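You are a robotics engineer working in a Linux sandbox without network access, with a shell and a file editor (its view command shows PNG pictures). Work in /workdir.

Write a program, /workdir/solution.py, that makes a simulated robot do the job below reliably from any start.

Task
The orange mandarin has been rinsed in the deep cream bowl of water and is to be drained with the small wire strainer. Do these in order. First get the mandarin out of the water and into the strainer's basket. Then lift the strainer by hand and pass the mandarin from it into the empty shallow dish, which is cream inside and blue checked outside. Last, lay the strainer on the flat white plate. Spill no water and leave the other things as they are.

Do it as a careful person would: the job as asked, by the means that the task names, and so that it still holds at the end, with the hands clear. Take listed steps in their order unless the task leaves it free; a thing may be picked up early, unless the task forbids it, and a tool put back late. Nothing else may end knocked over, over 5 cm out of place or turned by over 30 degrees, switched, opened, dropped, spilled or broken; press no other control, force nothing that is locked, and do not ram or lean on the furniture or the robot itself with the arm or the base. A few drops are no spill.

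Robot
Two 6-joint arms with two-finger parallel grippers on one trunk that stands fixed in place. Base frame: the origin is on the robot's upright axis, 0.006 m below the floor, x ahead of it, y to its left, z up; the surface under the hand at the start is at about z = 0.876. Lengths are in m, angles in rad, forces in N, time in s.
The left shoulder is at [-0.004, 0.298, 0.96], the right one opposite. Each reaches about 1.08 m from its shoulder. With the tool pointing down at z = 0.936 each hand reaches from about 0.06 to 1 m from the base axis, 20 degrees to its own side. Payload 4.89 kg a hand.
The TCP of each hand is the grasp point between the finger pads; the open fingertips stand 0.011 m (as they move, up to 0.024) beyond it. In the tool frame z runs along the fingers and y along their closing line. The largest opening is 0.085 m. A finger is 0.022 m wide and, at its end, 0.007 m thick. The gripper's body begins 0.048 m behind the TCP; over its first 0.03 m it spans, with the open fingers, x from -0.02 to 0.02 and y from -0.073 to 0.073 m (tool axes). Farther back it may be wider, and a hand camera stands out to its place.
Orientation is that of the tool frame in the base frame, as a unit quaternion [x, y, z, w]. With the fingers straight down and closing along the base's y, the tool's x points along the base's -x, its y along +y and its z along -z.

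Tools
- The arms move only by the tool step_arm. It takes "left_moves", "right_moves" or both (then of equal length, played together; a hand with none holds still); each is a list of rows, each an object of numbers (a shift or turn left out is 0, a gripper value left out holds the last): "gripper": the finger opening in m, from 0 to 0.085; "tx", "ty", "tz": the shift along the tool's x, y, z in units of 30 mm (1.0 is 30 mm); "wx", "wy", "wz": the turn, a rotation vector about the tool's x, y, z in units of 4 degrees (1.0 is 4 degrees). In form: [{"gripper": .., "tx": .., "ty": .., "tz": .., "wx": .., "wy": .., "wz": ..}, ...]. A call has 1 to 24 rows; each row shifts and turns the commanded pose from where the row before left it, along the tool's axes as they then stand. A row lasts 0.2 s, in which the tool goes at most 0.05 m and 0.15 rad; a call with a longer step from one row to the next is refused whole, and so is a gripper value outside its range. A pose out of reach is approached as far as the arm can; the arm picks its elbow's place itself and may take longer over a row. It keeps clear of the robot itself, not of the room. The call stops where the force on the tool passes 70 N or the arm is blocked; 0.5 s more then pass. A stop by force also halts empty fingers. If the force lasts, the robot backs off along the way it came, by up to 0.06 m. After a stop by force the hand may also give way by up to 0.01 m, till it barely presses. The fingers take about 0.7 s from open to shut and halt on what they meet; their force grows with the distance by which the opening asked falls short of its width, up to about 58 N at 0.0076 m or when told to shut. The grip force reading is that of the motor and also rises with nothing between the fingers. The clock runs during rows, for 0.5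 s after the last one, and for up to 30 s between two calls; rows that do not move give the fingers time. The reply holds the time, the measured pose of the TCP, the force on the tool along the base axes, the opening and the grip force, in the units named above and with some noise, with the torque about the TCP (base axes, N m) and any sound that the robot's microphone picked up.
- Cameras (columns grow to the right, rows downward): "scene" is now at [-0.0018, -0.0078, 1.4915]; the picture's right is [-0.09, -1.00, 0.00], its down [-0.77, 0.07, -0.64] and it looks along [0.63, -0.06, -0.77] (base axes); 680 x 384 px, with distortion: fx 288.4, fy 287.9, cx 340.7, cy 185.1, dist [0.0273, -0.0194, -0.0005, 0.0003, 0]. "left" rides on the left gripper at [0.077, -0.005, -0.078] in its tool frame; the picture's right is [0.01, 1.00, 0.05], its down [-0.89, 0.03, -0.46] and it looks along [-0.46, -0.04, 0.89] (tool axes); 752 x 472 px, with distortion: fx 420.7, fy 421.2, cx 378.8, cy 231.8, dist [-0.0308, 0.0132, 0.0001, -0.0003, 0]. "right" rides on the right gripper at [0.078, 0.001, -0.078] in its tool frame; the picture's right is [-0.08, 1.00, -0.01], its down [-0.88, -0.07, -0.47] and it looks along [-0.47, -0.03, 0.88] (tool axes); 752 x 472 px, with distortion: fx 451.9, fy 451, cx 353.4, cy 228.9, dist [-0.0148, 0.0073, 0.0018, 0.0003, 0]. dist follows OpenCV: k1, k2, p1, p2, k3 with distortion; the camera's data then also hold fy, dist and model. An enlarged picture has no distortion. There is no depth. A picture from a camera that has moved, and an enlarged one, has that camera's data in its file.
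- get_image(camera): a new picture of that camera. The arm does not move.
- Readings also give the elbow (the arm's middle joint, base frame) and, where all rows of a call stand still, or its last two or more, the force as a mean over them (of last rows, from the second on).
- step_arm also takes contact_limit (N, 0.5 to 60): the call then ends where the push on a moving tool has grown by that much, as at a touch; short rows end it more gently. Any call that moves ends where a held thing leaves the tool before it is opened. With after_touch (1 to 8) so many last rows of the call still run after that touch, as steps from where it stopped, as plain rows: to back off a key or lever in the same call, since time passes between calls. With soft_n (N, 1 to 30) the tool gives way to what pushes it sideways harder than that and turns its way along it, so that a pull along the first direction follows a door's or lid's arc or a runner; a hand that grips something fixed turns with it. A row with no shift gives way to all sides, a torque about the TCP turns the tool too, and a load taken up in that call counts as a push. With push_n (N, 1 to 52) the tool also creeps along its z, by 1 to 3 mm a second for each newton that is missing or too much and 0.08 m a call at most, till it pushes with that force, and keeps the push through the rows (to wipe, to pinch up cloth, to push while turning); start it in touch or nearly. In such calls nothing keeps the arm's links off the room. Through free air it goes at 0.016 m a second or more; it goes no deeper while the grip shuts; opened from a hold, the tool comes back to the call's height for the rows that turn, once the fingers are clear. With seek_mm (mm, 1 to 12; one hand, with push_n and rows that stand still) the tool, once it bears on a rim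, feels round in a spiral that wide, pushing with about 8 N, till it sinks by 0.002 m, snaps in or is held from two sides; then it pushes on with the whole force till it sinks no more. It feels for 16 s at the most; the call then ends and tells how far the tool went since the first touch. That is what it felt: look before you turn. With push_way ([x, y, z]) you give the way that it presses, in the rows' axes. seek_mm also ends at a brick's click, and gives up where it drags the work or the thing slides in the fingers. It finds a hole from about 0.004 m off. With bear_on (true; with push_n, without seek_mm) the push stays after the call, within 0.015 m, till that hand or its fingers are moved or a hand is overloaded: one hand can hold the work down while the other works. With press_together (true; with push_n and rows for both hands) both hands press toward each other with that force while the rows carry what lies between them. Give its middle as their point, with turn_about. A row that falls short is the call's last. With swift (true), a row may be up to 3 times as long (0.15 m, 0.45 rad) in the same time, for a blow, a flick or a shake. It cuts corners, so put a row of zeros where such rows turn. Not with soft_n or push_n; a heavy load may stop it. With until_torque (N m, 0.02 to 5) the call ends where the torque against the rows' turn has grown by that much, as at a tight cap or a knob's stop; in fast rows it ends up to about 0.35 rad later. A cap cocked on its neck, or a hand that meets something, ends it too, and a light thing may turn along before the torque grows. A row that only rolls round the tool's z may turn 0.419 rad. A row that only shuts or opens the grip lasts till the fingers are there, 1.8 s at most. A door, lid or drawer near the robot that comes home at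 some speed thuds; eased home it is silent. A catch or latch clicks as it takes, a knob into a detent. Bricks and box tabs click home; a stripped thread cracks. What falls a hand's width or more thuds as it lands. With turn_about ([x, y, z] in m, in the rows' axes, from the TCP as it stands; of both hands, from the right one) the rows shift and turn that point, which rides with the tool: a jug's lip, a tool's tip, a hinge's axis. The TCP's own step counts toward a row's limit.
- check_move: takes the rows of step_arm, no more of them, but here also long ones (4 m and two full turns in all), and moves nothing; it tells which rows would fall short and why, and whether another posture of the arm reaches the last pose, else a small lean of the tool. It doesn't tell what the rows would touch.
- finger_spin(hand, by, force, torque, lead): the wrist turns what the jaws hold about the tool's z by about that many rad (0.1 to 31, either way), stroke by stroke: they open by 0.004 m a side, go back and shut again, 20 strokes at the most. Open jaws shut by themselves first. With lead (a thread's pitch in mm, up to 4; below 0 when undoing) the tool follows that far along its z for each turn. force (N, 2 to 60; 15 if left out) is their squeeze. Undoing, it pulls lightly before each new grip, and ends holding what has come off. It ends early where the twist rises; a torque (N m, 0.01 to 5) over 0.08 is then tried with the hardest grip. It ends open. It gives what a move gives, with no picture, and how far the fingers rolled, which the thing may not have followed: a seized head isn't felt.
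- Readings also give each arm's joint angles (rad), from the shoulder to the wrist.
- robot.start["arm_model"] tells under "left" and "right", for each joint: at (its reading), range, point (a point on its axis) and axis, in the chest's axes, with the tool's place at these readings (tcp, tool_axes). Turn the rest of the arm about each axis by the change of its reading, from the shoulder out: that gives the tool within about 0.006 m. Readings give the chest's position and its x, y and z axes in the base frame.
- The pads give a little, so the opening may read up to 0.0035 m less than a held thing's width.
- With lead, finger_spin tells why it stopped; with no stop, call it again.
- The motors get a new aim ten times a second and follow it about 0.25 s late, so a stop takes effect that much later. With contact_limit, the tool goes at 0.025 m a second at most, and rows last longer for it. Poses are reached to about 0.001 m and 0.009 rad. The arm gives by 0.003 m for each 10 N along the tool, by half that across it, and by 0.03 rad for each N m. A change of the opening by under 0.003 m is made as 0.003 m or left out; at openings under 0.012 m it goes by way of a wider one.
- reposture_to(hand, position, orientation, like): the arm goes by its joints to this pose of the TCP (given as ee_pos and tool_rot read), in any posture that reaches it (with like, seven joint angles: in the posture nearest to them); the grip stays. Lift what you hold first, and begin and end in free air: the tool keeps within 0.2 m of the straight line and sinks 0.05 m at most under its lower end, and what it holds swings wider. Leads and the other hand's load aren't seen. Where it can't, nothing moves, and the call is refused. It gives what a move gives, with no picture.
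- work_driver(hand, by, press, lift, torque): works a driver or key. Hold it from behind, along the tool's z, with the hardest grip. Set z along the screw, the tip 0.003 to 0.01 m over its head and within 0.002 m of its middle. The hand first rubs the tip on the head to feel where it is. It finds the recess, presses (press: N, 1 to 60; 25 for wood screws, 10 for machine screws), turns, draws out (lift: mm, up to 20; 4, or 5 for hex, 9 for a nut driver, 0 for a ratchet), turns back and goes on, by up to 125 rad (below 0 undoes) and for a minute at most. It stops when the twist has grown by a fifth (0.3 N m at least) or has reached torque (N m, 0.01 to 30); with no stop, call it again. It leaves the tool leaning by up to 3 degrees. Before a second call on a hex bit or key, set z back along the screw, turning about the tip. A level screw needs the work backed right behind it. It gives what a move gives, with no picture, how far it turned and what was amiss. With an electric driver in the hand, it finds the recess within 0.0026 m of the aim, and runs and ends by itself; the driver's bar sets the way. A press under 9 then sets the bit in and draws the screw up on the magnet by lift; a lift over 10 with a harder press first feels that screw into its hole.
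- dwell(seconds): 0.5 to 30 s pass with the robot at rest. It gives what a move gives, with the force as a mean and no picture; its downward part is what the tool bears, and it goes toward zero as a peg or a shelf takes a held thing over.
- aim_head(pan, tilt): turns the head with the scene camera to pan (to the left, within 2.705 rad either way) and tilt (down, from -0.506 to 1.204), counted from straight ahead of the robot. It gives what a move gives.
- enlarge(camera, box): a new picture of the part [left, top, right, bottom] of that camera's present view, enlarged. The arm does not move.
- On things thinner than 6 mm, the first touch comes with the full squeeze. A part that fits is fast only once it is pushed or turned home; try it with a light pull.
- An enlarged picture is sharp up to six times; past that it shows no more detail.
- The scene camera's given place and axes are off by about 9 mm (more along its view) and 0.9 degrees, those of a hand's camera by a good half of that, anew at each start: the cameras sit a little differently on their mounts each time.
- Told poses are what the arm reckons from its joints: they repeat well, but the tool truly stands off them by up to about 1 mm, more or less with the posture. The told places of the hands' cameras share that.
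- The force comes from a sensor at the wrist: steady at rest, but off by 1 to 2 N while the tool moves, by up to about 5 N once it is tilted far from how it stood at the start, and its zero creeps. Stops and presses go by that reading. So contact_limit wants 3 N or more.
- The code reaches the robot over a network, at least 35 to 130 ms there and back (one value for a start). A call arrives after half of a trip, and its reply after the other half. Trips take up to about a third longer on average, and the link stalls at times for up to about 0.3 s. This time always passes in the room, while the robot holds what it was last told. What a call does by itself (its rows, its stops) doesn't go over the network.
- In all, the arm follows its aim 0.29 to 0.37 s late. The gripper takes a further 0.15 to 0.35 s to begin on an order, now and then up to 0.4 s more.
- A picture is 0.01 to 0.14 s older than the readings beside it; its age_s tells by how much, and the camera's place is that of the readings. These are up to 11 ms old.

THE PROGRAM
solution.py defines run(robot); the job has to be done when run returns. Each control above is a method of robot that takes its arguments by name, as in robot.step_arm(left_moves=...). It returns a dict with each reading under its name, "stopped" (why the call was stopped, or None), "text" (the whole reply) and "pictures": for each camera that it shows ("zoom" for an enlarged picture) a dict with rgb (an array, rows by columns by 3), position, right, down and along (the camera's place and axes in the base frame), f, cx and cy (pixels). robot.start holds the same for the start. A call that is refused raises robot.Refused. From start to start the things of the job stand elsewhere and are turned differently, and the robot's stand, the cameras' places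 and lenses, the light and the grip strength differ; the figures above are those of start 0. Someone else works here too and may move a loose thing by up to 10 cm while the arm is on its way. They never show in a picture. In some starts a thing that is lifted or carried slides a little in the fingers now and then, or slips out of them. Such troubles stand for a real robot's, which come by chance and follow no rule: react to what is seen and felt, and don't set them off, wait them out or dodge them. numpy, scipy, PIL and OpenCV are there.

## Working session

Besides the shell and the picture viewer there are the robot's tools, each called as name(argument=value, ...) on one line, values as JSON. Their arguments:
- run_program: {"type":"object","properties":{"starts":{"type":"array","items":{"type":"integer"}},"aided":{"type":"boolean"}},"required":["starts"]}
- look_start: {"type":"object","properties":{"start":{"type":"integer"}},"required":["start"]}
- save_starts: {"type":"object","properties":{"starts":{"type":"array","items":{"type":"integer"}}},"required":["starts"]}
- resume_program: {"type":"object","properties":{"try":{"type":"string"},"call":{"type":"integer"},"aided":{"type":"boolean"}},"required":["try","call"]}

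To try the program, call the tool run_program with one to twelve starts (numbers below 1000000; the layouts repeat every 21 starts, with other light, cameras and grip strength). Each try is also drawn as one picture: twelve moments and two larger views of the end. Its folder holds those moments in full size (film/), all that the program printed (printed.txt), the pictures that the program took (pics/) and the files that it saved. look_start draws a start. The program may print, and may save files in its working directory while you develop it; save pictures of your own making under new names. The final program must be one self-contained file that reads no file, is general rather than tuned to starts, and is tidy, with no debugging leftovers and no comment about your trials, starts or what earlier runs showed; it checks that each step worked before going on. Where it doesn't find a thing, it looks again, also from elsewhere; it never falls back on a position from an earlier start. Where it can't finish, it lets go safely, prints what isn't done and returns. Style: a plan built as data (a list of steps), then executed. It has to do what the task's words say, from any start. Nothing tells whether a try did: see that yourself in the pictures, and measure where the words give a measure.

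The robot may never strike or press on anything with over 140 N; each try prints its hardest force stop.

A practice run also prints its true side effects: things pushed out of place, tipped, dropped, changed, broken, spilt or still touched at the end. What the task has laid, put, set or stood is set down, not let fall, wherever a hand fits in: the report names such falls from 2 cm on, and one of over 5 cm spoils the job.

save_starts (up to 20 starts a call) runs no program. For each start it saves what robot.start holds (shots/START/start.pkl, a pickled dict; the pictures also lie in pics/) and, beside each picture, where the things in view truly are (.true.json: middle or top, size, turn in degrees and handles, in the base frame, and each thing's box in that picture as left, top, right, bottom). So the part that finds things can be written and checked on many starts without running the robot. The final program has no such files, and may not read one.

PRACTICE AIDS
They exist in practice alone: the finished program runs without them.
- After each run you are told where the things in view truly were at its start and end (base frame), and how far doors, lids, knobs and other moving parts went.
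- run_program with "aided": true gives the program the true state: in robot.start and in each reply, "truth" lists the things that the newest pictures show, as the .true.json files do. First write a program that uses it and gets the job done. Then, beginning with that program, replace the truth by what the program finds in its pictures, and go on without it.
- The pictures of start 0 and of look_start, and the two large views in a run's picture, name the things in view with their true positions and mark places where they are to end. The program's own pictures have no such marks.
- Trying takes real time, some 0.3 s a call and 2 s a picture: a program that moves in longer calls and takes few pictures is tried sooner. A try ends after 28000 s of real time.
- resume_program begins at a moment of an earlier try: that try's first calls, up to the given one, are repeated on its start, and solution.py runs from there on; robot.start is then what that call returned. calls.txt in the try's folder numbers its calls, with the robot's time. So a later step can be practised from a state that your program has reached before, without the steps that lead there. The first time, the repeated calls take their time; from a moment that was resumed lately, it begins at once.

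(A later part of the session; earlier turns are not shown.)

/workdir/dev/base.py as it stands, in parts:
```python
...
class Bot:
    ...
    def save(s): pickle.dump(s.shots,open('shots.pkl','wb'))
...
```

View /workdir/runs/093_start2046/film.png

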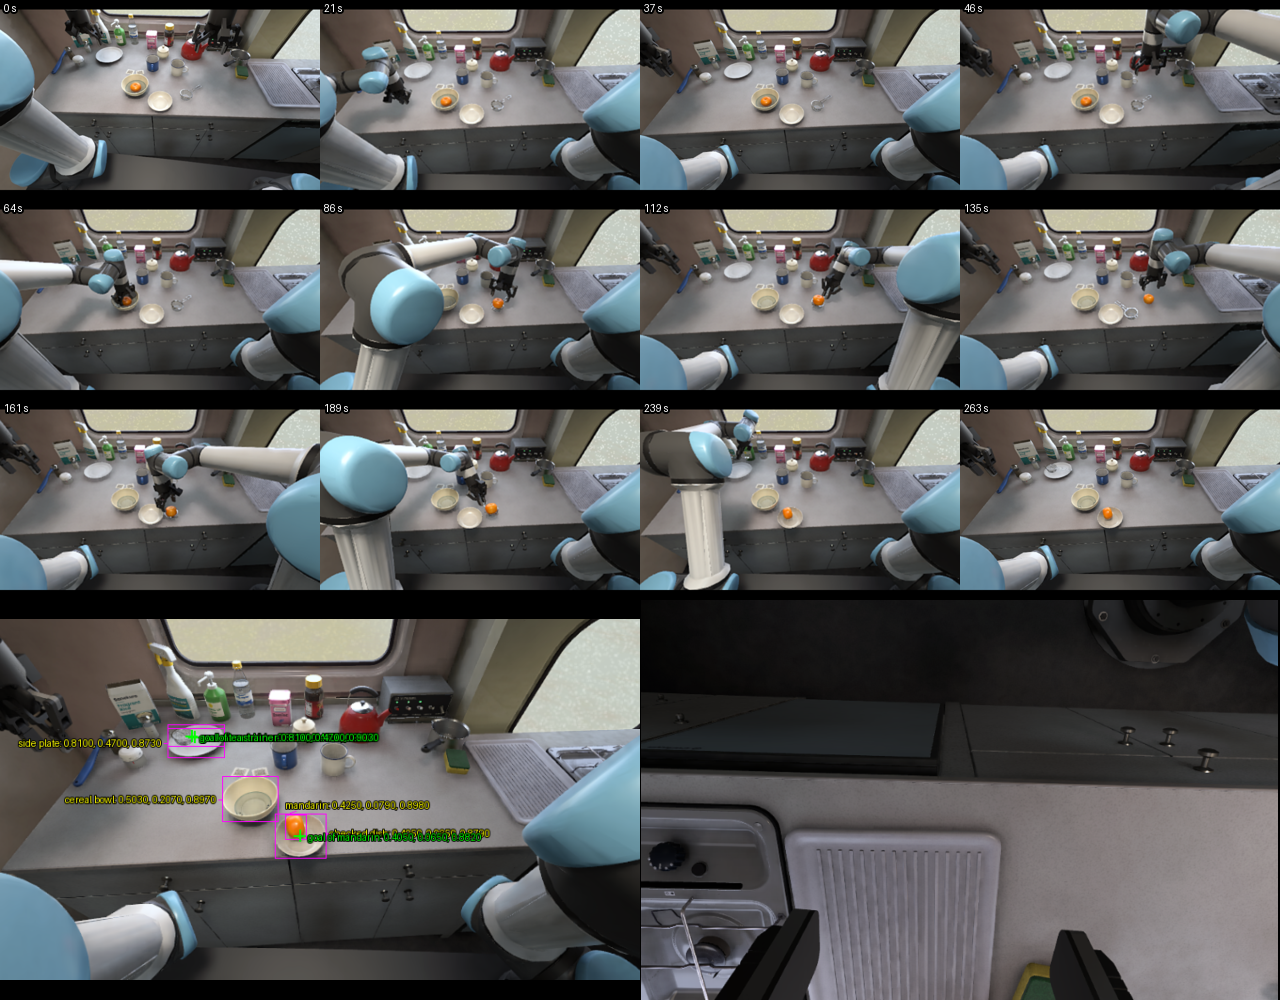

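```bash
cd /workdir && python3 - <<'E'
from PIL import Image, ImageDraw
import glob
runs=[f'runs/092_start{s}' for s in range(2032,2043)]+[f'runs/093_start{s}' for s in range(2043,2053)]
W,H=390,270
for name,part in (('dev/ends_092.png',runs[:11]),('dev/ends_093.png',runs[11:])):
    sheet=Image.new('RGB',(4*W,3*H))
    for i,r in enumerate(part):
        f=sorted(glob.glob(r+'/film/*'))[-1]
        im=Image.open(f).convert('RGB').crop((130,105,390,285)).resize((W,H),Image.LANCZOS)
        ImageDraw.Draw(im).text((4,4),r[-4:],fill=(255,255,0))
        sheet.paste(im,((i%4)*W,(i//4)*H))
    sheet.save(name)
E
md5sum solution.py runs/093_start2052/solution.py; python3 -m pyflakes solution.py 2>&1 | head; grep -nE "open\(|truth|pickle|imwrite|np\.load|np\.save" solution.py
```

```text
06fe91fb3abb5e158958547bf6c7f579  solution.py
06fe91fb3abb5e158958547bf6c7f579  runs/093_start2052/solution.py
python3.13: No module named pyflakes
```

View /workdir/dev/ends_093.png

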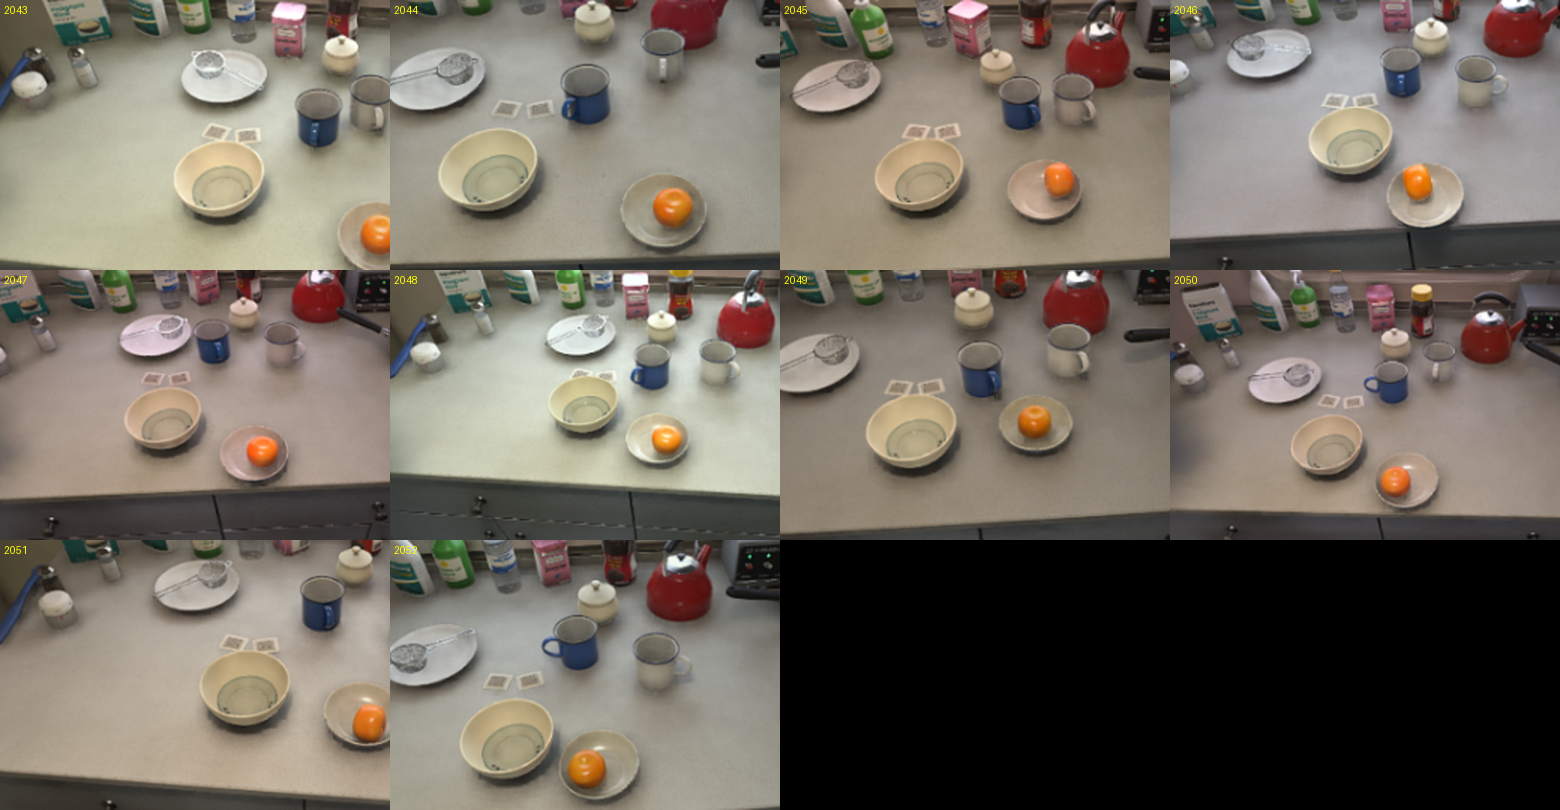

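View /workdir/dev/ends_092.png

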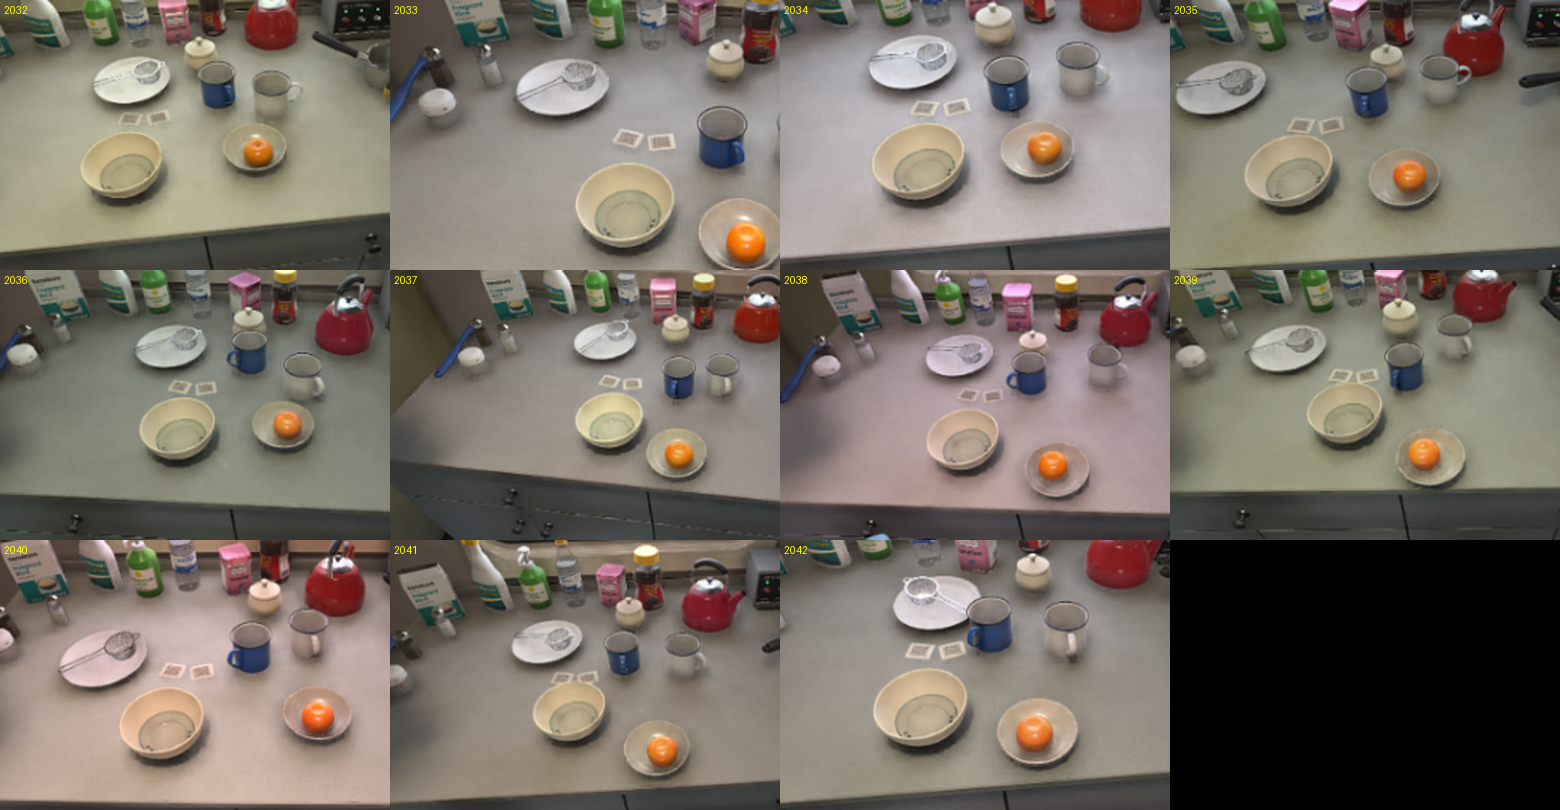

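```bash
cd /workdir && md5sum solution.py && grep -H -E "Setback|Not done" runs/092_*/printed.txt runs/093_*/printed.txt; for f in runs/092_*/printed.txt runs/093_*/printed.txt; do echo "$f steps=$(grep -c '^step:' $f) $(tail -1 $f)"; done
```

```text
06fe91fb3abb5e158958547bf6c7f579  solution.py
runs/092_start2032/printed.txt:Setback: stopped in row 22 (right hand): the held thing left the tool; the commanded pose is now the measured one
runs/092_start2032/printed.txt:Setback: the strainer is no longer in the hand
runs/092_start2032/printed.txt:Setback: the strainer is out of reach
runs/093_start2045/printed.txt:Setback: the strainer has slid down in the fingers
runs/093_start2046/printed.txt:Setback: stopped in row 6 (right hand): the held thing left the tool; the commanded pose is now the measured one
runs/093_start2046/printed.txt:Setback: the strainer is no longer in the hand
runs/092_start2032/printed.txt steps=16 Done.
runs/092_start2033/printed.txt steps=11 Done.
runs/092_start2034/printed.txt steps=11 Done.
runs/092_start2035/printed.txt steps=11 Done.
runs/092_start2036/printed.txt steps=11 Done.
runs/092_start2037/printed.txt steps=11 Done.
runs/092_start2038/printed.txt steps=11 Done.
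runs/092_start2039/printed.txt steps=11 Done.
runs/092_start2040/printed.txt steps=11 Done.
runs/092_start2041/printed.txt steps=11 Done.
runs/092_start2042/printed.txt steps=11 Done.
runs/093_start2043/printed.txt steps=11 Done.
runs/093_start2044/printed.txt steps=11 Done.
runs/093_start2045/printed.txt steps=12 Done.
runs/093_start2046/printed.txt steps=15 Done.
runs/093_start2047/printed.txt steps=11 Done.
runs/093_start2048/printed.txt steps=11 Done.
runs/093_start2049/printed.txt steps=11 Done.
runs/093_start2050/printed.txt steps=11 Done.
runs/093_start2051/printed.txt steps=11 Done.
runs/093_start2052/printed.txt steps=11 Done.
```

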